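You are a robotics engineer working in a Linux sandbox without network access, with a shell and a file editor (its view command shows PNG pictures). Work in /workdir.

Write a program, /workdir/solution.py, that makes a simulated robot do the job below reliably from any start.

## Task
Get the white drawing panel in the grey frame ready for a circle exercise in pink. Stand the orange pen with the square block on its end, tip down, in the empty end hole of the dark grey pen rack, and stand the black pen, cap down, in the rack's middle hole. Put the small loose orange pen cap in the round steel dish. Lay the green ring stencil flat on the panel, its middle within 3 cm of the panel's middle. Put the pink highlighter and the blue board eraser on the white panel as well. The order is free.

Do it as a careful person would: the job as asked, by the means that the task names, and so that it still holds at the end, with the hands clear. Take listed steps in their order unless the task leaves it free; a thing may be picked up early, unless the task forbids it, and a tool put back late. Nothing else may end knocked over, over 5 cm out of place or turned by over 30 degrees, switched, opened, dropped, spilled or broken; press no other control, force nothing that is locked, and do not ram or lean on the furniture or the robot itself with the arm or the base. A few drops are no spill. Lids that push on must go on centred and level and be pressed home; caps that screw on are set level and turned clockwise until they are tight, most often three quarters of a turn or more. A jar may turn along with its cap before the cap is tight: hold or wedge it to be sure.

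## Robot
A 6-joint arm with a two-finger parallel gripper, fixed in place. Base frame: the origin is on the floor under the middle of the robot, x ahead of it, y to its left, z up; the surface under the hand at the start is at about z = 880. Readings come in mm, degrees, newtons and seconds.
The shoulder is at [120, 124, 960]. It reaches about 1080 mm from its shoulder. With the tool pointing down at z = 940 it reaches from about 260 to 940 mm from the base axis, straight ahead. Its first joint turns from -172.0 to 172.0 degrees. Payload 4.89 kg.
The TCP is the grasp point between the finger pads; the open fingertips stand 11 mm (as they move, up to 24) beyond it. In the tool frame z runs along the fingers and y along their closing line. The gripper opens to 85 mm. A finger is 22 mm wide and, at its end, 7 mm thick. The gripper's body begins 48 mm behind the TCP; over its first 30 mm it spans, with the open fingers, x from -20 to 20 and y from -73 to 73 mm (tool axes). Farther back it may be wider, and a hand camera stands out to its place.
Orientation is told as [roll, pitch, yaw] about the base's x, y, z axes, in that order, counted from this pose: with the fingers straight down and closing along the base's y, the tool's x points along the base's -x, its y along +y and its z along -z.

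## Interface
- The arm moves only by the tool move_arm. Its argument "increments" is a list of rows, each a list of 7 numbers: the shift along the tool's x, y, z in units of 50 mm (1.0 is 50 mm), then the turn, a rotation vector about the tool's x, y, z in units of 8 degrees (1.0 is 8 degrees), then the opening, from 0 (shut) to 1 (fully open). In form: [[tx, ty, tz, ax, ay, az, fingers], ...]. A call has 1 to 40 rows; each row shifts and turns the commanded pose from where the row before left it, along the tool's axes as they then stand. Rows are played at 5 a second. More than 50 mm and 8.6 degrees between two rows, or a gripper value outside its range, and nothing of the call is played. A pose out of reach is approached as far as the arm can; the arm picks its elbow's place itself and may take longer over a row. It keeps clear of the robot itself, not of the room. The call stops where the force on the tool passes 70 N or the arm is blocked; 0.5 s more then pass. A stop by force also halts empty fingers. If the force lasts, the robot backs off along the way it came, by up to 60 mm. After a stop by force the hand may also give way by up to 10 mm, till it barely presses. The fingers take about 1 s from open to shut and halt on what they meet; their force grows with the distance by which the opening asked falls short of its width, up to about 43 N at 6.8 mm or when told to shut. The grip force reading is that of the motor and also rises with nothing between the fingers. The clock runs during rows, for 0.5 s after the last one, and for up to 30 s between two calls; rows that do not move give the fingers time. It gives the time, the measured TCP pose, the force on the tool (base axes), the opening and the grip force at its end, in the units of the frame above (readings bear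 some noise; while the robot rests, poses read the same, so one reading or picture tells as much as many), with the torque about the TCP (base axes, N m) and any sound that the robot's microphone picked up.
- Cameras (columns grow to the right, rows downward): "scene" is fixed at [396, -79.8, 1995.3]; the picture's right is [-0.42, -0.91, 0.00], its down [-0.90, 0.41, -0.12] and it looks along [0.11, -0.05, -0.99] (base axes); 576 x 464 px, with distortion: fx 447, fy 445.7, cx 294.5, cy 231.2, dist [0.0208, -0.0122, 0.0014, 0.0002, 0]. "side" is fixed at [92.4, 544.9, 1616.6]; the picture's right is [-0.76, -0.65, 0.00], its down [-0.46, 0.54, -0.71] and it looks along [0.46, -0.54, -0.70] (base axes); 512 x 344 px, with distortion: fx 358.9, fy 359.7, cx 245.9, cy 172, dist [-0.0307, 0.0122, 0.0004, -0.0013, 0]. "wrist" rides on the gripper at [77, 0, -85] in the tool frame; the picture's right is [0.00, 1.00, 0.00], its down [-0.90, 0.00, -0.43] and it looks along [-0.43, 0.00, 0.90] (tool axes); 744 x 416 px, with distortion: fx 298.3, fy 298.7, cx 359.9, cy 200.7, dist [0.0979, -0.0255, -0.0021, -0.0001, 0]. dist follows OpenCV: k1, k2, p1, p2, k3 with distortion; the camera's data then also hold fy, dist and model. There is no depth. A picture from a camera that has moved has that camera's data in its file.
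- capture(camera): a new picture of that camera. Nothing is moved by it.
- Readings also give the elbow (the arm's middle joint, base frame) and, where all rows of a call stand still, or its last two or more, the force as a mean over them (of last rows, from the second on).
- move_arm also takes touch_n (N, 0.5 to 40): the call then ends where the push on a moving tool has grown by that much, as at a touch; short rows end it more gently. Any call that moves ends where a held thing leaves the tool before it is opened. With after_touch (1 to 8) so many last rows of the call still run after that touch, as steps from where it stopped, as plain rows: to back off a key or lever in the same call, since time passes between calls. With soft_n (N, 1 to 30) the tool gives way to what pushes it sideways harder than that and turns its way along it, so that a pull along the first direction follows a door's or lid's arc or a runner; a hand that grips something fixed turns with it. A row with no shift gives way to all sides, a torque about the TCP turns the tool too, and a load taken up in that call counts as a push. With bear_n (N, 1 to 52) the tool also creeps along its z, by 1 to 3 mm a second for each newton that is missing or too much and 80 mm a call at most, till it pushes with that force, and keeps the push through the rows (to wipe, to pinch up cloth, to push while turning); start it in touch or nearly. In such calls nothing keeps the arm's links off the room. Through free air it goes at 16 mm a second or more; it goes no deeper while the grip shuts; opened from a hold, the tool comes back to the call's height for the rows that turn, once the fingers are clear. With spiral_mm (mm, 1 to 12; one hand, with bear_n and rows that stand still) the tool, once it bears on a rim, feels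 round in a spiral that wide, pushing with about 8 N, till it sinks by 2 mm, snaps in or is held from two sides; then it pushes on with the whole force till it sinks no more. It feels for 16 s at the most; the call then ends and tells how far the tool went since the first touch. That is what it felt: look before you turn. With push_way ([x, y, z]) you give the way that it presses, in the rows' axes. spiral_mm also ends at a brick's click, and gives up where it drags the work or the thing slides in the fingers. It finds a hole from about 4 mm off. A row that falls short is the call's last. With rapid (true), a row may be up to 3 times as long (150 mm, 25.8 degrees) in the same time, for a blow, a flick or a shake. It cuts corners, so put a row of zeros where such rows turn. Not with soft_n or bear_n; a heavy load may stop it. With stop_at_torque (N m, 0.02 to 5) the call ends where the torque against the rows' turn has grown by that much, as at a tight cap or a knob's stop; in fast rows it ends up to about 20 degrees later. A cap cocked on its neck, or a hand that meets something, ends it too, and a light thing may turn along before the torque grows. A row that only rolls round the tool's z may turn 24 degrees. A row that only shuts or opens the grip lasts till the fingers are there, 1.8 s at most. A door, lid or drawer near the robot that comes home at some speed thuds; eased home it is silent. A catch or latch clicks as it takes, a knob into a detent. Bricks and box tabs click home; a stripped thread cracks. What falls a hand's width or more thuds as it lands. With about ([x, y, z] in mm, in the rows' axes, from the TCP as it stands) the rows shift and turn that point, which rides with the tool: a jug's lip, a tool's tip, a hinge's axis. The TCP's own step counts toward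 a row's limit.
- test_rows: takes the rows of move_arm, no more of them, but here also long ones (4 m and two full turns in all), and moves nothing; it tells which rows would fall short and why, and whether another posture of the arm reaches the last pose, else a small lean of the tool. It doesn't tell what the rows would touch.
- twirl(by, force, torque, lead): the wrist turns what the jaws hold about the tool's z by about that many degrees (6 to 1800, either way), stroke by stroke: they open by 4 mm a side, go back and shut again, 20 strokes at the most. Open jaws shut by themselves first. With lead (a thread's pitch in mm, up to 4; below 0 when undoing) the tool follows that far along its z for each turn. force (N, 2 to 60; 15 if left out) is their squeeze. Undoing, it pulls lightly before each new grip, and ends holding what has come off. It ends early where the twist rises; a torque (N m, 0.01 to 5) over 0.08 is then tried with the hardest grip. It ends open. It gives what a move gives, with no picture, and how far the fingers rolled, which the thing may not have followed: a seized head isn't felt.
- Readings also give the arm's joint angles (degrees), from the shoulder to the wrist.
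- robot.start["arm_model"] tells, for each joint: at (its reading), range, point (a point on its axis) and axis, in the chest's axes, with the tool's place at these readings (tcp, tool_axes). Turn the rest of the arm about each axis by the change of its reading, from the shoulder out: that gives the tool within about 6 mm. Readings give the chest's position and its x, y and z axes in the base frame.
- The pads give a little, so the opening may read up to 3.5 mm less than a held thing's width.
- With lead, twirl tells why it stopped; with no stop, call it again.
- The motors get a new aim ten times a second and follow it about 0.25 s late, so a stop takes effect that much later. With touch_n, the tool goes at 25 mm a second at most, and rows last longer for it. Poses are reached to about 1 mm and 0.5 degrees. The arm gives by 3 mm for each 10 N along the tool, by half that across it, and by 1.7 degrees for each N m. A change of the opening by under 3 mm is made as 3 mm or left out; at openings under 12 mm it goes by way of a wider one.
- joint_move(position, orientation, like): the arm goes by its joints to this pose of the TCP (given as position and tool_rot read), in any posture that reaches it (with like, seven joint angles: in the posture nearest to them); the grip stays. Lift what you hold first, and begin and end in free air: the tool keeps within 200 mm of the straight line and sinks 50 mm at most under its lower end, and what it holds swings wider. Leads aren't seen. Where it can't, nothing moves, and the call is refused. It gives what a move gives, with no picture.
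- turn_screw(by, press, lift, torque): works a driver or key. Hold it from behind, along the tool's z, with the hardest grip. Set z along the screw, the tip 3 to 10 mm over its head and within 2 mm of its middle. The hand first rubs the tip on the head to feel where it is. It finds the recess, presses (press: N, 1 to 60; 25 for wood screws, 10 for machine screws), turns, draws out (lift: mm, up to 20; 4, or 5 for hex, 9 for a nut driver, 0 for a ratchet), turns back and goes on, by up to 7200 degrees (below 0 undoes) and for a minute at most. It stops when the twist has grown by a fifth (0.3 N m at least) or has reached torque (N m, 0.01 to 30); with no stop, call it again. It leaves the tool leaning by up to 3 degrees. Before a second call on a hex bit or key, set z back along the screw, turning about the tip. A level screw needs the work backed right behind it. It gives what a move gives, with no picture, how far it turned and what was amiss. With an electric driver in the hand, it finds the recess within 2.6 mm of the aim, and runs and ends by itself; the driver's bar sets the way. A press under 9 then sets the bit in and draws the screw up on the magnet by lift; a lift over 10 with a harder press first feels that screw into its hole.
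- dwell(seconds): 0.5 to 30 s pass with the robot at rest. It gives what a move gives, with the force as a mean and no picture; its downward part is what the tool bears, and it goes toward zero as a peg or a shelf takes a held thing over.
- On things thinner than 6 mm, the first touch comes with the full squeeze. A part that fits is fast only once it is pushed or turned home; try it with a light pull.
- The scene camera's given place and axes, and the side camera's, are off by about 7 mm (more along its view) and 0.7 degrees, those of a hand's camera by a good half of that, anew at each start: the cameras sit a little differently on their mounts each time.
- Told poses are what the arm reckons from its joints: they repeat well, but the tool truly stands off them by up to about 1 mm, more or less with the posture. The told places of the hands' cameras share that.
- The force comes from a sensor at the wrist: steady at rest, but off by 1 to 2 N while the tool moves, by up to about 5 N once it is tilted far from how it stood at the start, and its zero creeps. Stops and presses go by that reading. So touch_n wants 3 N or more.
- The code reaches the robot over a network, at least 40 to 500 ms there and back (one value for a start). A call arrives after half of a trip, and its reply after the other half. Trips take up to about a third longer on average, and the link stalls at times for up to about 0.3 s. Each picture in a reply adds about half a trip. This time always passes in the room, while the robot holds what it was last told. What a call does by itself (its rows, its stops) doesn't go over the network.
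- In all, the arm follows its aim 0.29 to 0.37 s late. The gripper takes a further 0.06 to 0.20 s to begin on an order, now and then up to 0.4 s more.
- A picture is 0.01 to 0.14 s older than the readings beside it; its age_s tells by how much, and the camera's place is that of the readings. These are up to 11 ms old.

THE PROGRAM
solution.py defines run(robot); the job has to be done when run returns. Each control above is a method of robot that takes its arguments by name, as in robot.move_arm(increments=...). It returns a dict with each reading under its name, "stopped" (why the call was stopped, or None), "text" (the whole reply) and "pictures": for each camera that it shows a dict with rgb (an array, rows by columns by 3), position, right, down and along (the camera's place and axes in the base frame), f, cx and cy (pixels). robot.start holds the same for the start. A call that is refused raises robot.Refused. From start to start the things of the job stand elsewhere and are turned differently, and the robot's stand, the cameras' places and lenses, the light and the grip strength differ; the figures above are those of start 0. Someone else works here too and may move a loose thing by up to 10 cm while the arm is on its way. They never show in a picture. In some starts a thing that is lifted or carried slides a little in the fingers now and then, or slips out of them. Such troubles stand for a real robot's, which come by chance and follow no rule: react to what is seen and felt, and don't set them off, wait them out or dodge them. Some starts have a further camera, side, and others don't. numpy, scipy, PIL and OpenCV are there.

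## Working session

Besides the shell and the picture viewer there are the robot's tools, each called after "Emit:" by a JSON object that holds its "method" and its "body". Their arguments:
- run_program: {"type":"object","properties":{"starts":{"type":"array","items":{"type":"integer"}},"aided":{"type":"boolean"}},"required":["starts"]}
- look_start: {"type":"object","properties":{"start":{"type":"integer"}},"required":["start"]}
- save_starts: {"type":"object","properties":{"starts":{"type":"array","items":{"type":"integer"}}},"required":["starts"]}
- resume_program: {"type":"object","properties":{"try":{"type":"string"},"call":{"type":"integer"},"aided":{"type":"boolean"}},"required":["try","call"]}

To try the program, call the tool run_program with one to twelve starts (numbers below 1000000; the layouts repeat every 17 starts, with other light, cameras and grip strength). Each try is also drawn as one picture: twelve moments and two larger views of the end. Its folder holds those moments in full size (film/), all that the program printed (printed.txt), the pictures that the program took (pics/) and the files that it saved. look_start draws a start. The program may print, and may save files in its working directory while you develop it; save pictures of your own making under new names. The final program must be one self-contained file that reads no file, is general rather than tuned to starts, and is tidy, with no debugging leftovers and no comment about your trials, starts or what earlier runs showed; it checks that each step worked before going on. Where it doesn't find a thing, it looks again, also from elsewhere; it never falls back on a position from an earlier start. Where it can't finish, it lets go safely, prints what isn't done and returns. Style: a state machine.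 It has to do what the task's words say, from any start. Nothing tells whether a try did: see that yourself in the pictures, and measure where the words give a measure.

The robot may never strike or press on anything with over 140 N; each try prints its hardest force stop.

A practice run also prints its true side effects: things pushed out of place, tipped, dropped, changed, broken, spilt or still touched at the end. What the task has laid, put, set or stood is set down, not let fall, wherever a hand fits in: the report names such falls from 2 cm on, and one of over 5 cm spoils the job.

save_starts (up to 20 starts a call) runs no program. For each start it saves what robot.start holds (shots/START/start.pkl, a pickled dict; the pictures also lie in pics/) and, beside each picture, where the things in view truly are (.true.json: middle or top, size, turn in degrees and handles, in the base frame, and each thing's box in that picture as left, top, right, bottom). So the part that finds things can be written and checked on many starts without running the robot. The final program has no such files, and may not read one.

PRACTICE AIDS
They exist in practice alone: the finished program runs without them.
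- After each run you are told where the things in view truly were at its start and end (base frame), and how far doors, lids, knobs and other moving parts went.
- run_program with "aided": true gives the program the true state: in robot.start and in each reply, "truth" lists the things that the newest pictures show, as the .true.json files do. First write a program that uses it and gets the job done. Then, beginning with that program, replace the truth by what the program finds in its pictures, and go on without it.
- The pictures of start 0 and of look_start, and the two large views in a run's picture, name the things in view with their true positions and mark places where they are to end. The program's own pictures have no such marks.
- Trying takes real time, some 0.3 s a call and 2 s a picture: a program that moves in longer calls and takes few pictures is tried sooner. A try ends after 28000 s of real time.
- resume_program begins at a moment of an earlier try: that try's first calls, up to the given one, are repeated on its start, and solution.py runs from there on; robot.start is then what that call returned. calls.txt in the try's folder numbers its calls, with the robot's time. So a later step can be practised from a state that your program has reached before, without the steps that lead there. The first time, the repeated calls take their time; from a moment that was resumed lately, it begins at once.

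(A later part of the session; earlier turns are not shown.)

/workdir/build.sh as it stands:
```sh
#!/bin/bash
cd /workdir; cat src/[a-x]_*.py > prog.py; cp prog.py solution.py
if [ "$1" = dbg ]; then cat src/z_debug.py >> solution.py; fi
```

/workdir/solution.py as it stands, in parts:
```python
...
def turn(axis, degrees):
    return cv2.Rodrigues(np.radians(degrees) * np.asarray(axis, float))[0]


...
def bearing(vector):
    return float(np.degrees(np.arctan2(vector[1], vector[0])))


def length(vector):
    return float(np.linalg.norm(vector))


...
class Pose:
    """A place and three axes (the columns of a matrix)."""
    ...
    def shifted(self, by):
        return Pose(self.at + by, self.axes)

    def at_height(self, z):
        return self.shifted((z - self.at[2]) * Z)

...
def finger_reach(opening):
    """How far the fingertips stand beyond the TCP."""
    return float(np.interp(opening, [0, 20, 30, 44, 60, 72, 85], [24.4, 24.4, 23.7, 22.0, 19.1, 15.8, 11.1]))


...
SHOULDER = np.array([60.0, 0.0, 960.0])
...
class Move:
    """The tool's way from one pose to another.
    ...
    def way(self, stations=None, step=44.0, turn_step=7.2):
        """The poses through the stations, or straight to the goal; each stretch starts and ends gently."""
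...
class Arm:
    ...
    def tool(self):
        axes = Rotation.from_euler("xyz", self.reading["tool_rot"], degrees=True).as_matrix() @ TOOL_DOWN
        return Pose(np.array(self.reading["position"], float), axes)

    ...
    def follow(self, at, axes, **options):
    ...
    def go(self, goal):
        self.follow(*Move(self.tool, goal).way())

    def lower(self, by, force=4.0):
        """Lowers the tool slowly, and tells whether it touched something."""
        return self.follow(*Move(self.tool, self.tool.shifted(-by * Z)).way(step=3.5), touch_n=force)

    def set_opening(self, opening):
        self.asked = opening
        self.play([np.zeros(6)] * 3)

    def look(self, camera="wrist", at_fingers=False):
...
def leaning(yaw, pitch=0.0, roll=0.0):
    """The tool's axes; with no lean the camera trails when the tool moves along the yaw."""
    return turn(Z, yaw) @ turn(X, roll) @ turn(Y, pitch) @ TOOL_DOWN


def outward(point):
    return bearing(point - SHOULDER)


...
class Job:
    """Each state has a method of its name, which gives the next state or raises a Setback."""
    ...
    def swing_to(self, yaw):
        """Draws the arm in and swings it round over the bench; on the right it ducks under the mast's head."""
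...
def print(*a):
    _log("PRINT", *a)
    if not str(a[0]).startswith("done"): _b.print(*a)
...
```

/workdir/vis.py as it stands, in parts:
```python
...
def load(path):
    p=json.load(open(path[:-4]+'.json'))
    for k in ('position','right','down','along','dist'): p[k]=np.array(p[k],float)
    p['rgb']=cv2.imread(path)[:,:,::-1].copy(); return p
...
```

```bash
cd /workdir && cat > ex_ring4.py <<'E'

def run(robot):
    job = Job(robot); arm = job.arm
    LOG = open("log.txt", "w")
    def say(*a): LOG.write(" ".join(map(str, a)) + "\n"); LOG.flush()
    def where():
        arm.look()
        t = [t for t in arm.reading["truth"] if t["name"] == "circle stencil"]
        return t[0] if t else None
    T = {t["name"]: t for t in robot.start["truth"]}
    ring = np.array(T["circle stencil"]["centre"]); home = ring.copy()
    panel = T["white drawing panel"]; pyaw = panel["yaw"] + 90
    away = home + turn(Z, pyaw) @ (30, -60, 0)
    if length(away - SHOULDER) > 700 or bearing(away - SHOULDER) < -88: away = home + turn(Z, pyaw) @ (60, 0, 0)
    yaw = outward(ring)
    rng = np.random.default_rng(int(ring[0]))
    job.swing_to(max(yaw, -65))
    arm.go(Pose(ring + 200 * Z, leaning(yaw)))
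    t = where()
    for rep in range(REPS):
      for name in rng.permutation(VARIANTS):
        if t is None: say("gone"); return
        ring = np.array(t["centre"]); y = yaw + rng.uniform(-20, 20)
        axes = leaning(y); off = 29.3 if name == "wall" else 0.0
        spot = rng.uniform(-6, 6) if name != "wall" else 0.0
        at = ring + axes[:, 1] * off + axes[:, 0] * spot
        wide = 24 if name == "wall" else 80
        arm.asked = wide
        arm.go(Pose(at, axes).at_height(880 + finger_reach(wide) + 10))
        arm.lower(22)
        info = dict(v=str(name), rel=round((y - t["yaw"]) % 360, 1), spot=round(spot, 1), z0=arm.tool.at[2])
        st = [away, home, away] if length(ring - home) < length(ring - away) else [home, away, home]
        st = [s + axes[:, 1] * off for s in st]
        res = ""; t0 = arm.reading["time"]
        try:
            if name == "heavy": arm.go(arm.tool.shifted(-6 * Z))
            if name == "wall": arm.go(arm.tool.shifted(-2.5 * Z))
            arm.set_opening({"full": 0, "wall": 9}.get(name, 68))
            if name.startswith("light"):
                w = arm.opening; info["w"] = w
                ask = w - 0.5
                for k in range(4):
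                    arm.set_opening(w + 4.5)
                    if name == "lightup" and k == 0: arm.go(arm.tool.shifted(1.5 * Z))
                    arm.set_opening(ask)
                    g = arm.reading["grasp_force"]; info.setdefault("gs", []).append((round(ask, 1), arm.opening, g))
                    if 2.5 < g < 9: break
                    ask += -0.3 if g < 3 else 0.3
            d = arm.reading; info.update(o=d["opening"], g=d["grasp_force"], Fz=d["contact_force"][2], M=d["moment"], rot=d["tool_rot"][:2])
            t0 = d["time"]
            poses = [arm.tool] + [Pose(s, leaning(y + 10 * (-1) ** k * (k > 0))).at_height(899 + finger_reach(arm.opening)) for k, s in enumerate([arm.tool.at] + st)]
            ways = [Move(a, b).way(step=16) for a, b in zip(poses, poses[1:])]
            arm.follow(np.concatenate([w[0] for w in ways]), np.concatenate([w[1] for w in ways]))
            info.update(eo=arm.opening, eg=arm.reading["grasp_force"], dur=round(arm.reading["time"] - t0, 1))
            arm.lower(30)
        except Setback as e:
            res = round(arm.reading["time"] - t0, 1)
        arm.set_opening(wide)
        arm.go(Pose((home + away) / 2 * (1, 1, 0) + (0, 0, 1050), leaning(y)))
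        t = where()
        if t: info["ok"] = bool(length((np.array(t["centre"]) - st[-1] + axes[:, 1] * off)[:2]) < 14 and not res); info["moved"] = round(length(np.array(t["centre"]) - ring))
        info["lost"] = res
        say(info)

REPS = 7
VARIANTS = ["firm", "heavy", "full", "light", "lightup", "wall"]
E
./build.sh; cat ex_ring4.py >> solution.py; python - <<'E'
import json,glob,numpy as np
for s in (11,3,0,12,4,2,8,15,16,1,5):
    d=json.load(open(glob.glob(f'/workdir/shots/{s}/pics/*scene.true.json')[0])); d=d if isinstance(d,list) else d.get('things',d)
    T={t['name']:t for t in d}
    print(s,[ (n,T[n]['centre'][:2],T[n]['yaw']) for n in ('circle stencil','white drawing panel','highlighter','board eraser','pen rack') if n in T])
E
```

```text
Traceback (most recent call last):
  File "<stdin>", line 5, in <module>
KeyError: 'centre'
```

```bash
cd /workdir && python - <<'E'
import json,glob,numpy as np
for s in range(17):
    d=json.load(open(glob.glob(f'/workdir/shots/{s}/pics/*scene.true.json')[0])); d=d if isinstance(d,list) else d.get('things',d)
    T={t['name']:t for t in d}
    if s==0: print([ (t['name'],list(t)) for t in d if 'panel' in t['name']])
    g=lambda n:np.array(T[n].get('centre',T[n].get('top')))[:2] if n in T else np.full(2,np.nan)
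    p=g('white drawing panel'); a=np.radians(T['white drawing panel']['yaw']+90); R=np.array([[np.cos(a),np.sin(a)],[-np.sin(a),np.cos(a)]])
    print(s,p,round(np.degrees(a)),round(np.hypot(p[0]-60,p[1])),[ (n[:5],(R@(g(n)-p)).round().tolist()) for n in ('circle stencil','highlighter','board eraser')])
E
```

```text
[('white drawing panel', ['name', 'top', 'size', 'yaw']), ('white drawing panel', ['name', 'centre', 'size', 'yaw', 'tilt', 'foot_top_z', 'box'])]
0 [798.  67.] 0 741 [('circl', [-401.0, -545.0]), ('highl', [59.0, -425.0]), ('board', [-124.0, -237.0])]
1 [798.  24.] 0 738 [('circl', [-294.0, -686.0]), ('highl', [-62.0, -276.0]), ('board', [138.0, -267.0])]
2 [848.  74.] 0 791 [('circl', [-304.0, -704.0]), ('highl', [11.0, -234.0]), ('board', [27.0, -392.0])]
3 [748.  68.] 0 691 [('circl', [-353.0, -580.0]), ('highl', [-88.0, -307.0]), ('board', [74.0, -264.0])]
4 [798.  67.] 0 741 [('circl', [-307.0, -640.0]), ('highl', [15.0, -276.0]), ('board', [-28.0, -388.0])]
5 [798.  74.] 0 742 [('circl', [-395.0, -720.0]), ('highl', [-113.0, -301.0]), ('board', [101.0, -366.0])]
6 [ 617. -583.] -45 806 [('circl', [-274.0, -518.0]), ('highl', [18.0, -292.0]), ('board', [-117.0, -423.0])]
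7 [ 577. -481.] -45 706 [('circl', [-298.0, -478.0]), ('highl', [25.0, -412.0]), ('board', [-126.0, -304.0])]
8 [798.  74.] 0 742 [('circl', [-280.0, -690.0]), ('highl', [-88.0, -201.0]), ('board', [163.0, -411.0])]
9 [ 652. -547.] -45 806 [('circl', [-305.0, -496.0]), ('highl', [-49.0, -437.0]), ('board', [70.0, -269.0])]
10 [748.  74.] 0 692 [('circl', [-255.0, -673.0]), ('highl', [26.0, -206.0]), ('board', [72.0, -372.0])]
11 [798. 124.] 0 748 [('circl', [-321.0, -725.0]), ('highl', [-98.0, -371.0]), ('board', [119.0, -458.0])]
12 [798.  24.] 0 738 [('circl', [-355.0, -509.0]), ('highl', [-95.0, -396.0]), ('board', [85.0, -335.0])]
13 [ 617. -512.] -45 757 [('circl', [-203.0, -493.0]), ('highl', [11.0, -260.0]), ('board', [25.0, -368.0])]
14 [ 687. -512.] -45 809 [('circl', [-404.0, -586.0]), ('highl', [-134.0, -305.0]), ('board', [68.0, -330.0])]
15 [748.  18.] 0 688 [('circl', [-408.0, -639.0]), ('highl', [-3.0, -402.0]), ('board', [-102.0, -453.0])]
16 [748.  67.] 0 691 [('circl', [-354.0, -590.0]), ('highl', [15.0, -199.0]), ('board', [109.0, -439.0])]
```

```bash
cd /workdir && python - <<'E'
s=open('ex_ring4.py').read()
a=s.index('    panel = T["white'); b=s.index('    yaw = outward(ring)')
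s=s[:a]+'''    panel = T["white drawing panel"]; p = np.array(panel.get("centre", panel.get("top"))); R = turn(Z, panel["yaw"] + 90)
    home = (p + R @ (-350, -650, 0)) * (1, 1, 0) + 881 * Z; away = home + R @ (55, 45, 0)
'''+s[b:]
open('ex_ring4.py','w').write(s)
E
./build.sh; cat ex_ring4.py >> solution.py; python -c "import solution"
```

```text
(no output)
```

Emit:
{"method": "run_program", "body": {"starts": [11,3,0,4,8,15], "aided": true}}

```text
start 11: the program ran to its end; ended at 941 s after 451 calls; force stops 0; side effects: none; picture: runs/024_start11/film.png
truly, at the start (base frame, mm): pen middle [809.0, 217.0, 894.0], turned 107.0 degrees; pen rack first hole top [540.0, -116.0, 886.0], turned -90.0 degrees; worn pen middle [432.0, 28.0, 886.0], turned -90.0 degrees; pen rack third hole top [540.0, -200.0, 886.0], turned -90.0 degrees; pen cap middle [540.0, 119.0, 893.0], turned -90.0 degrees; steel parts dish middle [500.0, 366.0, 901.0], turned -57.0 degrees; circle stencil middle [477.0, -601.0, 881.0], turned -70.0 degrees; white drawing panel top [798.0, 124.0, 885.0], turned -90.0 degrees; highlighter middle [700.0, -247.0, 888.0], turned -149.0 degrees; board eraser middle [917.0, -334.0, 894.0], turned 107.0 degrees; pen cap middle [369.0, 27.0, 885.0], turned -90.0 degrees; wavy front clamp lever middle [691.0, 315.0, 894.0], turned to -0.0 degrees (shut 0.0, open 90.0); wavy contour stand middle [719.0, 346.0, 1019.0], turned -135.0 degrees; pen middle [540.0, -158.0, 961.0], turned -86.0 degrees
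truly, at the end (base frame, mm): pen middle [809.0, 217.0, 894.0], turned 107.0 degrees; pen rack first hole top [540.0, -116.0, 886.0], turned -90.0 degrees; worn pen middle [432.0, 28.0, 886.0], turned -90.0 degrees; pen rack third hole top [540.0, -200.0, 886.0], turned -90.0 degrees; pen cap middle [540.0, 119.0, 893.0], turned -90.0 degrees; steel parts dish middle [500.0, 366.0, 901.0], turned -57.0 degrees; circle stencil middle [501.0, -472.0, 881.0], turned 119.0 degrees; white drawing panel top [798.0, 124.0, 885.0], turned -90.0 degrees; highlighter middle [700.0, -247.0, 888.0], turned -149.0 degrees; board eraser middle [917.0, -334.0, 894.0], turned 107.0 degrees; pen middle [540.0, -284.0, 961.0], turned -93.0 degrees; ruler middle [672.0, -528.0, 882.0], turned -88.0 degrees; pen middle [540.0, -242.0, 961.0], turned -88.0 degrees; pen rack middle [540.0, -200.0, 914.0], turned -90.0 degrees; pen middle [540.0, -158.0, 961.0], turned -86.0 degrees; loop wand middle [818.0, -544.0, 890.0], turned 90.0 degrees
truly, parts that move: wavy front clamp lever turns from 0 (shut) to 90 (open) degrees: -0 at the start, -0 to -0 on the way, -0 at the end; wand switch slides from 0 (shut) to 8 (open) mm: 0 at the start, 0 to 0 on the way, 0 at the end

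start 3: the program ran to its end; ended at 874 s after 455 calls; force stops 0; side effects: none; picture: runs/024_start3/film.png
truly, at the start (base frame, mm): pen middle [759.0, 167.0, 894.0], turned 107.0 degrees; pen rack first hole top [490.0, -166.0, 886.0], turned -90.0 degrees; worn pen middle [382.0, -22.0, 886.0], turned -90.0 degrees; pen cap middle [490.0, 69.0, 893.0], turned -90.0 degrees; steel parts dish middle [465.0, 423.0, 901.0], turned -31.0 degrees; circle stencil middle [395.0, -512.0, 881.0], turned -57.0 degrees; white drawing panel top [748.0, 74.0, 885.0], turned -90.0 degrees; highlighter middle [660.0, -239.0, 888.0], turned 177.0 degrees; board eraser middle [822.0, -196.0, 894.0], turned -47.0 degrees; wavy contour stand middle [669.0, 296.0, 1019.0], turned -135.0 degrees; wavy front clamp lever middle [640.0, 265.0, 894.0], turned to -0.0 degrees (shut 0.0, open 90.0); white drawing panel middle [748.0, 68.0, 884.0], turned -90.0 degrees; pen middle [490.0, -208.0, 961.0], turned -86.0 degrees; drawing frame middle [750.0, 75.0, 883.0], turned -90.0 degrees; pen cap middle [319.0, -23.0, 885.0], turned -90.0 degrees; wavy rear clamp lever middle [690.0, 315.0, 894.0], turned to -0.0 degrees (shut 0.0, open 90.0)
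truly, at the end (base frame, mm): pen middle [759.0, 167.0, 894.0], turned 107.0 degrees; worn pen middle [382.0, -22.0, 886.0], turned -90.0 degrees; pen cap middle [490.0, 69.0, 893.0], turned -90.0 degrees; steel parts dish middle [465.0, 423.0, 901.0], turned -31.0 degrees; circle stencil middle [401.0, -588.0, 881.0], turned 21.0 degrees; white drawing panel top [748.0, 74.0, 885.0], turned -90.0 degrees; highlighter middle [660.0, -239.0, 888.0], turned 177.0 degrees; board eraser middle [822.0, -196.0, 894.0], turned -47.0 degrees; pen middle [490.0, -334.0, 961.0], turned -93.0 degrees; ruler middle [622.0, -578.0, 882.0], turned -88.0 degrees; pen middle [490.0, -292.0, 961.0], turned -88.0 degrees; reset button middle [309.0, -510.0, 785.0], slid to -0.0 (shut 0.0, open 4.0); pen rack middle [490.0, -250.0, 914.0], turned -90.0 degrees; pen middle [490.0, -208.0, 961.0], turned -86.0 degrees; wand switch middle [768.0, -627.0, 903.0], slid to 0.0 (shut 0.0, open 8.0); light knob middle [305.0, -320.0, 785.0], turned to 90.0 degrees (shut 0.0, open 90.0)
truly, parts that move: wavy front clamp lever turns from 0 (shut) to 90 (open) degrees: -0 at the start, -0 to -0 on the way, -0 at the end; wavy rear clamp lever turns from 0 (shut) to 90 (open) degrees: -0 at the start, -0 to -0 on the way, -0 at the end; light knob turns from 0 (shut) to 90 (open) degrees: 90 at the start, 90 to 90 on the way, 90 at the end; reset button slides from 0 (shut) to 4 (open) mm: -0 at the start, -0 to -0 on the way, -0 at the end; main switch turns from 0 (shut) to 90 (open) degrees: 90 at the start, 90 to 90 on the way, 90 at the end; wand switch slides from 0 (shut) to 8 (open) mm: 0 at the start, 0 to 0 on the way, 0 at the end

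start 0: the program ran to its end; ended at 929 s after 433 calls; force stops 0; side effects: none; picture: runs/024_start0/film.png
truly, at the start (base frame, mm): pen middle [809.0, 167.0, 894.0], turned 107.0 degrees; pen rack first hole top [540.0, -166.0, 886.0], turned -90.0 degrees; worn pen middle [432.0, -22.0, 886.0], turned -90.0 degrees; pen cap middle [540.0, 69.0, 893.0], turned -90.0 degrees; steel parts dish middle [440.0, 237.0, 901.0], turned -44.0 degrees; circle stencil middle [397.0, -478.0, 881.0], turned 43.0 degrees; white drawing panel top [798.0, 74.0, 885.0], turned -90.0 degrees; highlighter middle [857.0, -358.0, 888.0], turned 56.0 degrees; board eraser middle [674.0, -170.0, 894.0], turned 165.0 degrees; pen middle [540.0, -208.0, 961.0], turned -86.0 degrees; pen middle [540.0, -292.0, 961.0], turned -88.0 degrees; pen rack middle [540.0, -250.0, 914.0], turned -90.0 degrees; pen middle [540.0, -334.0, 961.0], turned -93.0 degrees; pen cap middle [369.0, -23.0, 885.0], turned -90.0 degrees; white drawing panel middle [798.0, 67.0, 884.0], turned -90.0 degrees; drawing frame middle [800.0, 75.0, 883.0], turned -90.0 degrees
truly, at the end (base frame, mm): pen middle [809.0, 167.0, 894.0], turned 107.0 degrees; pen rack first hole top [540.0, -166.0, 886.0], turned -90.0 degrees; worn pen middle [432.0, -22.0, 886.0], turned -90.0 degrees; pen cap middle [540.0, 69.0, 893.0], turned -90.0 degrees; steel parts dish middle [440.0, 237.0, 901.0], turned -44.0 degrees; circle stencil middle [501.0, -537.0, 881.0], turned -106.0 degrees; white drawing panel top [798.0, 74.0, 885.0], turned -90.0 degrees; highlighter middle [857.0, -358.0, 888.0], turned 56.0 degrees; board eraser middle [674.0, -170.0, 894.0], turned 165.0 degrees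; pen middle [540.0, -334.0, 961.0], turned -93.0 degrees; ruler middle [672.0, -578.0, 882.0], turned -88.0 degrees; pen middle [540.0, -292.0, 961.0], turned -88.0 degrees; emergency stop middle [340.0, -620.0, 785.0], slid to 0.0 (shut 0.0, open 8.0); pen rack middle [540.0, -250.0, 914.0], turned -90.0 degrees; pen middle [540.0, -208.0, 961.0], turned -86.0 degrees; light knob middle [355.0, -320.0, 785.0], turned to 90.0 degrees (shut 0.0, open 90.0)
truly, parts that move: light knob turns from 0 (shut) to 90 (open) degrees: 90 at the start, 90 to 90 on the way, 90 at the end; main switch turns from 0 (shut) to 90 (open) degrees: 90 at the start, 90 to 90 on the way, 90 at the end; emergency stop slides from 0 (shut) to 8 (open) mm: 0 at the start, 0 to 0 on the way, 0 at the end; wand switch slides from 0 (shut) to 8 (open) mm: 0 at the start, 0 to 0 on the way, 0 at the end

start 4: the program ran to its end; ended at 1004 s after 441 calls; force stops 0; side effects: none; picture: runs/024_start4/film.png
truly, at the start (base frame, mm): pen middle [809.0, 167.0, 894.0], turned 107.0 degrees; pen rack first hole top [540.0, -166.0, 886.0], turned -90.0 degrees; worn pen middle [432.0, -22.0, 886.0], turned -90.0 degrees; pen cap middle [540.0, 69.0, 893.0], turned -90.0 degrees; steel parts dish middle [517.0, 317.0, 901.0], turned -115.0 degrees; circle stencil middle [491.0, -573.0, 881.0], turned -55.0 degrees; white drawing panel top [798.0, 74.0, 885.0], turned -90.0 degrees; highlighter middle [813.0, -209.0, 888.0], turned -32.0 degrees; board eraser middle [770.0, -321.0, 894.0], turned -67.0 degrees; pen middle [540.0, -208.0, 961.0], turned -86.0 degrees; pen middle [540.0, -292.0, 961.0], turned -88.0 degrees; pen rack middle [540.0, -250.0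, 914.0], turned -90.0 degrees; pen cap middle [369.0, -23.0, 885.0], turned -90.0 degrees; pen middle [540.0, -334.0, 961.0], turned -93.0 degrees; white drawing panel middle [798.0, 67.0, 884.0], turned -90.0 degrees; drawing frame middle [800.0, 75.0, 883.0], turned -90.0 degrees
truly, at the end (base frame, mm): pen middle [809.0, 167.0, 894.0], turned 107.0 degrees; pen rack first hole top [540.0, -166.0, 886.0], turned -90.0 degrees; worn pen middle [432.0, -22.0, 886.0], turned -90.0 degrees; pen cap middle [540.0, 69.0, 893.0], turned -90.0 degrees; steel parts dish middle [517.0, 317.0, 901.0], turned -115.0 degrees; circle stencil middle [446.0, -578.0, 881.0], turned 107.0 degrees; white drawing panel top [798.0, 74.0, 885.0], turned -90.0 degrees; highlighter middle [813.0, -209.0, 888.0], turned -32.0 degrees; board eraser middle [770.0, -321.0, 894.0], turned -67.0 degrees; pen middle [540.0, -334.0, 961.0], turned -93.0 degrees; ruler middle [672.0, -578.0, 882.0], turned -88.0 degrees; pen middle [540.0, -292.0, 961.0], turned -88.0 degrees; pen rack middle [540.0, -250.0, 914.0], turned -90.0 degrees; pen middle [540.0, -208.0, 961.0], turned -86.0 degrees; loop wand middle [818.0, -594.0, 890.0], turned 90.0 degrees
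truly, parts that move: wand switch slides from 0 (shut) to 8 (open) mm: 0 at the start, 0 to 0 on the way, 0 at the end

start 8: the program ran to its end; ended at 915 s after 447 calls; force stops 0; side effects: none; picture: runs/024_start8/film.png
truly, at the start (base frame, mm): pen middle [809.0, 167.0, 894.0], turned 107.0 degrees; worn pen middle [432.0, -22.0, 886.0], turned -90.0 degrees; pen cap middle [540.0, 69.0, 893.0], turned -90.0 degrees; steel parts dish middle [553.0, 389.0, 901.0], turned -90.0 degrees; circle stencil middle [518.0, -616.0, 881.0], turned -172.0 degrees; white drawing panel top [798.0, 74.0, 885.0], turned -90.0 degrees; highlighter middle [710.0, -127.0, 888.0], turned 24.0 degrees; board eraser middle [961.0, -337.0, 894.0], turned -22.0 degrees; pen middle [540.0, -334.0, 961.0], turned -93.0 degrees; pen middle [540.0, -292.0, 961.0], turned -88.0 degrees; pen middle [540.0, -208.0, 961.0], turned -86.0 degrees; pen rack middle [540.0, -250.0, 914.0], turned -90.0 degrees; pen cap middle [369.0, -23.0, 885.0], turned -90.0 degrees
truly, at the end (base frame, mm): pen middle [809.0, 167.0, 894.0], turned 107.0 degrees; worn pen middle [432.0, -22.0, 886.0], turned -90.0 degrees; pen cap middle [540.0, 69.0, 893.0], turned -90.0 degrees; steel parts dish middle [553.0, 389.0, 901.0], turned -90.0 degrees; circle stencil middle [458.0, -572.0, 881.0], turned -54.0 degrees; white drawing panel top [798.0, 74.0, 885.0], turned -90.0 degrees; highlighter middle [710.0, -127.0, 888.0], turned 24.0 degrees; board eraser middle [961.0, -337.0, 894.0], turned -22.0 degrees; pen middle [540.0, -334.0, 961.0], turned -93.0 degrees; ruler middle [672.0, -578.0, 882.0], turned -88.0 degrees; pen middle [540.0, -292.0, 961.0], turned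 -88.0 degrees; pen rack middle [540.0, -250.0, 914.0], turned -90.0 degrees; pen middle [540.0, -208.0, 961.0], turned -86.0 degrees; loop wand middle [818.0, -594.0, 890.0], turned 90.0 degrees
truly, parts that move: emergency stop slides from 0 (shut) to 8 (open) mm: 0 at the start, 0 to 0 on the way, 0 at the end; wand switch slides from 0 (shut) to 8 (open) mm: 0 at the start, 0 to 0 on the way, 0 at the end

start 15: the program ran to its end; ended at 1035 s after 437 calls; force stops 0; side effects: none; picture: runs/024_start15/film.png
truly, at the start (base frame, mm): pen middle [759.0, 117.0, 894.0], turned 107.0 degrees; pen rack first hole top [490.0, -216.0, 886.0], turned -90.0 degrees; worn pen middle [382.0, -72.0, 886.0], turned -90.0 degrees; pen cap middle [490.0, 19.0, 893.0], turned -90.0 degrees; steel parts dish middle [370.0, 292.0, 901.0], turned -61.0 degrees; circle stencil middle [340.0, -621.0, 881.0], turned 52.0 degrees; white drawing panel top [748.0, 24.0, 885.0], turned -90.0 degrees; highlighter middle [745.0, -384.0, 888.0], turned 93.0 degrees; board eraser middle [646.0, -435.0, 894.0], turned -54.0 degrees; wavy contour stand middle [669.0, 246.0, 1019.0], turned -135.0 degrees; wavy front clamp lever middle [640.0, 215.0, 894.0], turned to -0.0 degrees (shut 0.0, open 90.0); pen cap middle [319.0, -73.0, 885.0], turned -90.0 degrees; wavy rear clamp lever middle [690.0, 265.0, 894.0], turned to -0.0 degrees (shut 0.0, open 90.0); pen middle [490.0, -258.0, 961.0], turned -86.0 degrees; spiral contour stand middle [769.0, 296.0, 1029.0], turned -135.0 degrees; white drawing panel middle [748.0, 18.0, 884.0], turned -90.0 degrees
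truly, at the end (base frame, mm): pen middle [759.0, 117.0, 894.0], turned 107.0 degrees; worn pen middle [382.0, -72.0, 886.0], turned -90.0 degrees; pen cap middle [490.0, 19.0, 893.0], turned -90.0 degrees; steel parts dish middle [370.0, 292.0, 901.0], turned -61.0 degrees; circle stencil middle [434.0, -560.0, 881.0], turned 134.0 degrees; white drawing panel top [748.0, 24.0, 885.0], turned -90.0 degrees; highlighter middle [745.0, -384.0, 888.0], turned 93.0 degrees; board eraser middle [646.0, -435.0, 894.0], turned -54.0 degrees; pen middle [490.0, -384.0, 961.0], turned -93.0 degrees; ruler middle [622.0, -628.0, 882.0], turned -88.0 degrees; pen middle [490.0, -342.0, 961.0], turned -88.0 degrees; pen rack middle [490.0, -300.0, 914.0], turned -90.0 degrees; pen middle [490.0, -258.0, 961.0], turned -86.0 degrees; wand switch middle [768.0, -677.0, 903.0], slid to 0.0 (shut 0.0, open 8.0); loop wand middle [768.0, -643.0, 890.0], turned 90.0 degrees
truly, parts that move: wavy front clamp lever turns from 0 (shut) to 90 (open) degrees: -0 at the start, -0 to -0 on the way, -0 at the end; wavy rear clamp lever turns from 0 (shut) to 90 (open) degrees: -0 at the start, -0 to -0 on the way, -0 at the end; emergency stop slides from 0 (shut) to 8 (open) mm: 0 at the start, 0 to 0 on the way, 0 at the end; wand switch slides from 0 (shut) to 8 (open) mm: 0 at the start, 0 to 0 on the way, 0 at the end
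```

```bash
cd /workdir && cat > an4.py <<'E'
import glob,sys,numpy as np,collections
R=[]
for f in sorted(glob.glob(f'runs/{sys.argv[1]}_*/log.txt')):
    for l in open(f):
        if l.startswith('{'):
            d=eval(l,{'np':np}); d['s']=f.split('start')[1].split('/')[0]; R.append(d)
V=sorted({d['v'] for d in R}); S=sorted({d['s'] for d in R})
for v in V:
    r=[d for d in R if d['v']==v]
    print(f"{v:8s} {sum(d.get('ok',0) for d in r)}/{len(r)}", [f"{s}:{sum(d.get('ok',0) for d in r if d['s']==s)}" for s in S], 'lost at',sorted(d['lost'] for d in r if d['lost']))
E
cat > an4b.py <<'E'
exec(open('an4.py').read())
F=[d for d in R if d['v'] in('firm','heavy','full') and 'o' in d]
for s in S:
    m=np.median([d['o'] for d in F if d['s']==s])
    for d in R:
        if d['s']==s and 'o' in d: d['do']=d['o']-m
for N in (12,16,18,20,24,28,32,36,40,48):
    ph=np.array([np.exp(1j*np.radians(d['rel'])*N) for d in F]); ok=np.array([d.get('ok',0) for d in F],float); do=np.clip([d['do'] for d in F],-.5,.5)
    a=np.mean(ph*(ok-ok.mean())); b=np.mean(ph*(do-do.mean()))
    print(N, round(abs(a),3), round(np.degrees(np.angle(a))), round(abs(b),3), round(np.degrees(np.angle(b))))
c=collections.defaultdict(list)
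for d in F: c[round(d['do']*3)].append(d.get('ok',0))
print({k:(sum(v),len(v)) for k,v in sorted(c.items())})
for d in R:
    if d['v'].startswith('light'): print(d['s'],d['v'],d.get('ok'),d['lost'],d.get('w'),d.get('gs'),d.get('Fz'),d.get('eg'))
E
python an4b.py 024 | cut -c1-220
```

```text
firm     27/42 ['0:2', '11:6', '15:5', '3:6', '4:2', '8:6'] lost at [1.2, 1.2, 1.3, 1.4, 1.5, 1.5, 1.5, 2.0, 2.0, 2.1, 2.1, 2.3, 5.6, 6.4]
full     17/42 ['0:4', '11:0', '15:3', '3:3', '4:4', '8:3'] lost at [1.0, 1.0, 1.1, 1.1, 1.2, 1.2, 1.3, 1.4, 1.5, 1.5, 1.6, 1.6, 2.1, 2.2, 2.2, 2.5, 2.8, 3.3, 5.4, 5.5, 5.6, 5.7, 5.8, 7.7, 8.1]
heavy    33/42 ['0:6', '11:4', '15:5', '3:5', '4:7', '8:6'] lost at [1.4, 1.4, 1.5, 2.2, 3.9, 5.1, 5.2, 5.6, 6.0]
light    25/42 ['0:6', '11:4', '15:5', '3:1', '4:4', '8:5'] lost at [0.5, 2.4, 15.1, 18.3]
lightup  2/42 ['0:0', '11:0', '15:1', '3:0', '4:1', '8:0'] lost at []
wall     11/42 ['0:2', '11:2', '15:0', '3:2', '4:1', '8:4'] lost at [1.0, 1.1, 1.2, 1.2, 1.2, 1.2, 1.2, 1.2, 1.2, 1.3, 1.3, 1.4, 1.4, 1.4, 1.4, 1.4, 1.5, 1.5, 1.5, 1.5, 1.5, 1.5, 1.5, 1.6, 1.7, 2.1, 2.6, 3.4, 5.5, 5.7, 8
12 0.049 -99 0.009 174
16 0.059 -82 0.02 23
18 0.04 71 0.018 172
20 0.019 -177 0.015 -165
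24 0.071 160 0.131 -1
28 0.012 5 0.028 -87
32 0.046 146 0.012 19
36 0.025 -105 0.015 -79
40 0.025 60 0.01 133
48 0.019 -80 0.04 -132
{-9: (0, 1), -2: (1, 1), -1: (13, 17), 0: (40, 64), 1: (17, 32), 2: (6, 9)}
0 light True  71.6 [(71.1, 71.6, 2.3), (70.8, 71.6, 3.6)] 0.9 3.5
0 lightup False  71.6 [(71.1, 70.8, 0.2), (70.8, 70.8, 0.1), (70.5, 70.8, 0.0), (70.2, 70.8, 0.1)] 0.1 0.0
0 lightup False  71.6 [(71.1, 71.9, 0.5), (70.8, 70.8, 0.3), (70.5, 70.8, 0.1), (70.2, 70.8, 0.0)] 0.7 0.1
0 light True  71.3 [(70.8, 71.6, 1.8), (70.5, 71.6, 4.1)] 0.9 4.0
0 light True  71.9 [(71.4, 71.9, 0.1), (71.1, 71.9, 2.8)] 1.1 2.6
0 lightup False  71.9 [(71.4, 71.9, 0.1), (71.1, 71.3, 0.6), (70.8, 71.3, 0.1), (70.5, 71.3, 0.2)] 0.5 0.0
0 lightup False  71.9 [(71.4, 71.9, 0.0), (71.1, 71.3, 0.8), (70.8, 71.3, 0.1), (70.5, 71.3, 0.2)] 0.2 0.0
0 light True  71.6 [(71.1, 71.6, 0.1), (70.8, 71.6, 2.9)] 0.9 2.1
0 light True  71.6 [(71.1, 71.6, 2.1), (70.8, 71.6, 0.1), (70.5, 71.6, 3.4)] 0.8 3.2
0 lightup False  71.6 [(71.1, 71.3, 0.8), (70.8, 71.3, 0.0), (70.5, 71.3, 0.1), (70.2, 70.5, 0.3)] 1.7 0.0
0 lightup False  71.9 [(71.4, 71.6, 0.0), (71.1, 71.6, 0.1), (70.8, 70.8, 0.2), (70.5, 70.8, 0.0)] 0.6 0.1
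0 light False  71.9 [(71.4, 71.9, 1.1), (71.1, 71.6, 1.4), (70.8, 71.9, 1.7), (70.5, 71.6, 3.2)] 1.8 0.0
0 light True  71.6 [(71.1, 71.6, 3.3)] 0.3 2.7
0 lightup False  71.9 [(71.4, 71.9, 0.0), (71.1, 71.3, 0.2), (70.8, 71.3, 0.1), (70.5, 71.3, 0.2)] 0.6 0.1
11 light False  72.2 [(71.7, 73.3, 1.6), (71.4, 71.8, 0.0), (71.1, 72.2, 1.1), (70.8, 71.4, 0.3)] 1.7 0.1
11 lightup False  72.2 [(71.7, 72.2, 0.0), (71.4, 72.2, 0.1), (71.1, 71.4, 1.0), (70.8, 71.4, 0.4)] 0.3 0.1
11 light False  72.2 [(71.7, 72.2, 0.0), (71.4, 72.2, 0.1), (71.1, 72.2, 2.4), (70.8, 71.8, 2.5)] 0.7 0.0
11 lightup False  72.2 [(71.7, 72.5, 0.1), (71.4, 71.4, 0.2), (71.1, 71.4, 0.0), (70.8, 71.8, 1.0)] 2.0 0.1
11 light True  71.8 [(71.3, 72.2, 0.1), (71.0, 71.8, 1.9), (70.7, 71.8, 0.1), (70.4, 71.8, 2.8)] 0.4 2.7
11 lightup False  71.8 [(71.3, 72.2, 1.2), (71.0, 71.4, 1.6), (70.7, 71.8, 0.6), (70.4, 71.0, 0.6)] 1.0 0.1
11 lightup False  71.8 [(71.3, 72.2, 0.0), (71.0, 71.0, 0.7), (70.7, 71.0, 0.1), (70.4, 71.0, 0.1)] -0.4 0.0
11 light True  71.4 [(70.9, 71.8, 1.4), (70.6, 71.8, 0.0), (70.3, 71.4, 2.8)] 0.1 3.2
11 lightup False  72.2 [(71.7, 72.2, 0.1), (71.4, 72.2, 0.0), (71.1, 71.4, 0.7), (70.8, 71.4, 0.6)] 0.0 0.1
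11 light False  72.2 [(71.7, 72.5, 2.0), (71.4, 72.2, 0.0), (71.1, 71.4, 0.0), (70.8, 71.4, 0.9)] 0.9 0.0
11 light True  71.4 [(70.9, 71.4, 1.6), (70.6, 71.4, 0.3), (70.3, 71.4, 2.7)] 0.6 1.6
11 lightup False  72.2 [(71.7, 72.2, 0.1), (71.4, 72.2, 0.1), (71.1, 71.4, 0.0), (70.8, 71.4, 0.2)] -0.1 0.1
11 light True  71.4 [(70.9, 71.4, 1.3), (70.6, 71.4, 0.5), (70.3, 71.4, 3.4)] 0.2 0.0
11 lightup False  71.4 [(70.9, 71.0, 0.3), (70.6, 71.0, 0.6), (70.3, 71.0, 0.2), (70.0, 69.8, 1.1)] 2.1 0.1
15 light True  71.4 [(70.9, 71.4, 1.6), (70.6, 71.4, 0.3), (70.3, 71.4, 1.3), (70.0, 71.4, 17.8)] 0.1 18.0
15 lightup False  71.8 [(71.3, 71.1, 0.2), (71.0, 71.1, 0.2), (70.7, 71.1, 0.0), (70.4, 70.3, 0.4)] 1.8 0.1
15 lightup True  71.4 [(70.9, 71.4, 2.0), (70.6, 71.4, 2.7)] 4.8 2.3
15 light True  71.8 [(71.3, 71.8, 0.1), (71.0, 71.8, 1.2), (70.7, 71.8, 4.0)] 1.4 3.0
15 lightup False  71.4 [(70.9, 71.1, 0.7), (70.6, 71.1, 0.1), (70.3, 70.3, 0.4), (70.0, 70.3, 0.7)] 1.7 0.1
15 light False 18.3 71.8 [(71.3, 71.8, 0.1), (71.0, 71.1, 1.0), (70.7, 71.4, 1.1)] None None
15 light True  71.4 [(70.9, 71.4, 2.1), (70.6, 71.4, 2.9)] 0.2 2.9
15 lightup False  71.4 [(70.9, 70.7, 0.6), (70.6, 71.1, 0.7), (70.3, 71.1, 0.1), (70.0, 69.9, 0.7)] 1.6 0.0
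15 lightup False  71.8 [(71.3, 71.1, 0.4), (71.0, 71.1, 0.2), (70.7, 71.1, 0.2), (70.4, 70.7, 1.0)] 1.9 0.2
15 light True  71.8 [(71.3, 71.8, 0.1), (71.0, 71.8, 2.3), (70.7, 71.8, 3.6)] 1.2 4.0
15 light False  71.4 [(70.9, 71.4, 1.8), (70.6, 71.4, 2.8)] 1.4 0.1
15 lightup False  71.4 [(70.9, 71.1, 0.5), (70.6, 71.1, 0.4), (70.3, 71.1, 0.0), (70.0, 70.3, 0.7)] 1.4 0.0
15 light True  71.4 [(70.9, 71.4, 2.1), (70.6, 71.4, 3.4)] 0.2 3.3
15 lightup False  71.8 [(71.3, 71.8, 0.3), (71.0, 71.1, 0.2), (70.7, 71.1, 0.1), (70.4, 71.1, 0.1)] -0.3 0.2
3 light False  71.5 [(71.0, 71.5, 0.9), (70.7, 71.5, 0.4), (70.4, 71.5, 2.2), (70.1, 71.5, 1.3)] -0.2 0.0
3 lightup False  71.5 [(71.0, 71.3, 0.2), (70.7, 71.3, 0.1), (70.4, 71.3, 0.1), (70.1, 70.4, 0.3)] 1.5 0.1
3 light False  71.9 [(71.4, 71.9, 0.0), (71.1, 71.9, 1.7), (70.8, 71.9, 2.0), (70.5, 71.9, 1.7)] 0.7 0.0
3 lightup False  71.3 [(70.8, 70.8, 0.3), (70.5, 70.8, 0.0), (70.2, 70.4, 1.4), (69.9, 70.4, 0.3)] 0.5 0.1
3 lightup False  71.5 [(71.0, 71.3, 0.4), (70.7, 71.3, 0.0), (70.4, 71.3, 0.0), (70.1, 70.4, 0.6)] 1.8 0.1
3 light False 15.1 71.5 [(71.0, 71.5, 1.3), (70.7, 71.5, 2.1), (70.4, 71.5, 2.0)] None None
3 lightup False  71.9 [(71.4, 71.5, 0.6), (71.1, 71.9, 0.3), (70.8, 71.5, 1.3), (70.5, 70.8, 0.5)] 1.0 0.1
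3 light True  71.5 [(71.0, 71.5, 1.7), (70.7, 71.5, 2.2), (70.4, 71.5, 1.7), (70.1, 71.5, 17.8)] 0.8 17.1
3 lightup False  71.5 [(71.0, 71.3, 0.4), (70.7, 71.3, 0.1), (70.4, 70.4, 0.5), (70.1, 70.4, 0.4)] 1.1 0.1
3 light False  71.9 [(71.4, 71.9, 0.1), (71.1, 71.9, 1.1), (70.8, 71.9, 1.3), (70.5, 71.3, 1.4)] 3.5 0.1
3 lightup False  71.9 [(71.4, 71.9, 0.7), (71.1, 71.3, 0.1), (70.8, 71.3, 0.1), (70.5, 70.8, 1.3)] 2.9 0.1
3 light False 0.5 71.5 [(71.0, 71.5, 1.2), (70.7, 71.5, 0.0), (70.4, 71.5, 1.5), (70.1, 71.5, 22.5)] 1.5 None
3 lightup False  71.9 [(71.4, 71.9, 0.1), (71.1, 71.3, 0.0), (70.8, 71.3, 0.1), (70.5, 71.3, 0.1)] 0.5 0.0
3 light False 2.4 71.3 [(70.8, 71.3, 0.8), (70.5, 71.3, 2.5), (70.2, 71.3, 2.4), (69.9, 71.3, 17.8)] 0.7 None
4 light False  71.9 [(71.4, 71.9, 0.2), (71.1, 71.3, 0.8), (70.8, 71.9, 2.4), (70.5, 71.3, 1.1)] 3.5 0.0
4 lightup False  71.6 [(71.1, 71.3, 0.4), (70.8, 71.3, 0.0), (70.5, 71.3, 0.0), (70.2, 70.4, 0.5)] 1.9 0.1
4 lightup False  71.6 [(71.1, 71.3, 0.2), (70.8, 71.3, 0.6), (70.5, 71.3, 0.0), (70.2, 70.1, 0.1)] 2.1 0.2
4 light False  71.6 [(71.1, 71.6, 1.8), (70.8, 71.6, 0.1), (70.5, 70.7, 1.6), (70.2, 71.3, 1.2)] 2.8 0.0
4 light False  71.6 [(71.1, 71.3, 1.5), (70.8, 71.6, 0.4), (70.5, 71.6, 3.0)] 2.8 0.0
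4 lightup False  71.6 [(71.1, 70.7, 0.2), (70.8, 70.7, 0.1), (70.5, 70.7, 0.0), (70.2, 70.1, 0.2)] 2.5 0.1
4 light True  71.9 [(71.4, 71.9, 0.0), (71.1, 71.9, 1.9), (70.8, 71.9, 4.0)] 0.3 4.4
4 lightup False  71.6 [(71.1, 71.6, 0.0), (70.8, 70.7, 0.4), (70.5, 70.7, 0.1), (70.2, 70.7, 0.0)] 0.4 0.1
4 light True  71.3 [(70.8, 71.6, 2.0), (70.5, 71.6, 3.8)] 0.2 3.8
4 lightup False  71.6 [(71.1, 71.6, 0.1), (70.8, 70.7, 0.0), (70.5, 70.7, 0.0), (70.2, 70.7, 0.1)] 0.3 0.0
4 lightup True  71.6 [(71.1, 71.6, 1.8), (70.8, 71.6, 0.4), (70.5, 71.6, 3.2)] 0.5 3.5
4 light True  71.3 [(70.8, 71.3, 2.0), (70.5, 71.3, 4.2)] 0.4 3.9
4 light True  71.9 [(71.4, 71.9, 0.0), (71.1, 71.9, 2.9)] 0.8 1.8
4 lightup False  71.9 [(71.4, 71.9, 0.1), (71.1, 71.3, 0.8), (70.8, 71.3, 0.4), (70.5, 71.3, 0.1)] 0.3 0.2
8 lightup False  72.0 [(71.5, 72.0, 0.6), (71.2, 71.2, 0.0), (70.9, 71.2, 0.0), (70.6, 71.2, 0.0)] 0.0 0.1
8 light True  71.5 [(71.0, 71.2, 1.4), (70.7, 71.5, 1.0), (70.4, 71.5, 2.2), (70.1, 71.5, 3.8)] 0.1 3.7
8 lightup False  71.5 [(71.0, 70.7, 0.4), (70.7, 70.7, 0.2), (70.4, 70.7, 0.1), (70.1, 70.1, 0.7)] 1.9 0.0
8 light True  71.5 [(71.0, 71.5, 3.0)] 0.0 2.5
8 lightup False  71.5 [(71.0, 70.7, 0.3), (70.7, 70.7, 0.1), (70.4, 70.7, 0.2), (70.1, 70.1, 0.6)] 1.9 0.1
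8 light False  72.0 [(71.5, 72.0, 1.7), (71.2, 71.5, 0.1), (70.9, 71.5, 0.0), (70.6, 70.7, 0.3)] 0.6 0.0
8 light True  71.5 [(71.0, 71.5, 2.0), (70.7, 71.5, 0.1), (70.4, 71.5, 3.5)] 0.0 3.2
8 lightup False  72.0 [(71.5, 72.0, 0.0), (71.2, 71.2, 0.1), (70.9, 71.2, 0.0), (70.6, 71.2, 0.0)] -0.2 0.1
8 lightup False  72.0 [(71.5, 72.0, 0.0), (71.2, 72.0, 0.1), (70.9, 70.7, 0.0), (70.6, 70.7, 0.1)] -0.2 0.2
8 light True  71.2 [(70.7, 71.2, 1.7), (70.4, 71.2, 3.3)] 0.0 3.4
8 lightup False  71.5 [(71.0, 71.2, 0.4), (70.7, 71.2, 0.1), (70.4, 71.2, 0.2), (70.1, 70.4, 0.6)] 1.8 0.0
8 light True  71.5 [(71.0, 71.5, 2.3), (70.7, 71.5, 2.9)] -0.3 4.0
8 light False  72.0 [(71.5, 72.0, 0.1), (71.2, 72.0, 0.1), (70.9, 72.0, 1.6), (70.6, 72.0, 3.3)] 0.2 0.0
8 lightup False  71.5 [(71.0, 71.2, 0.0), (70.7, 71.2, 0.3), (70.4, 71.2, 0.1), (70.1, 70.4, 0.5)] 1.5 0.0
```

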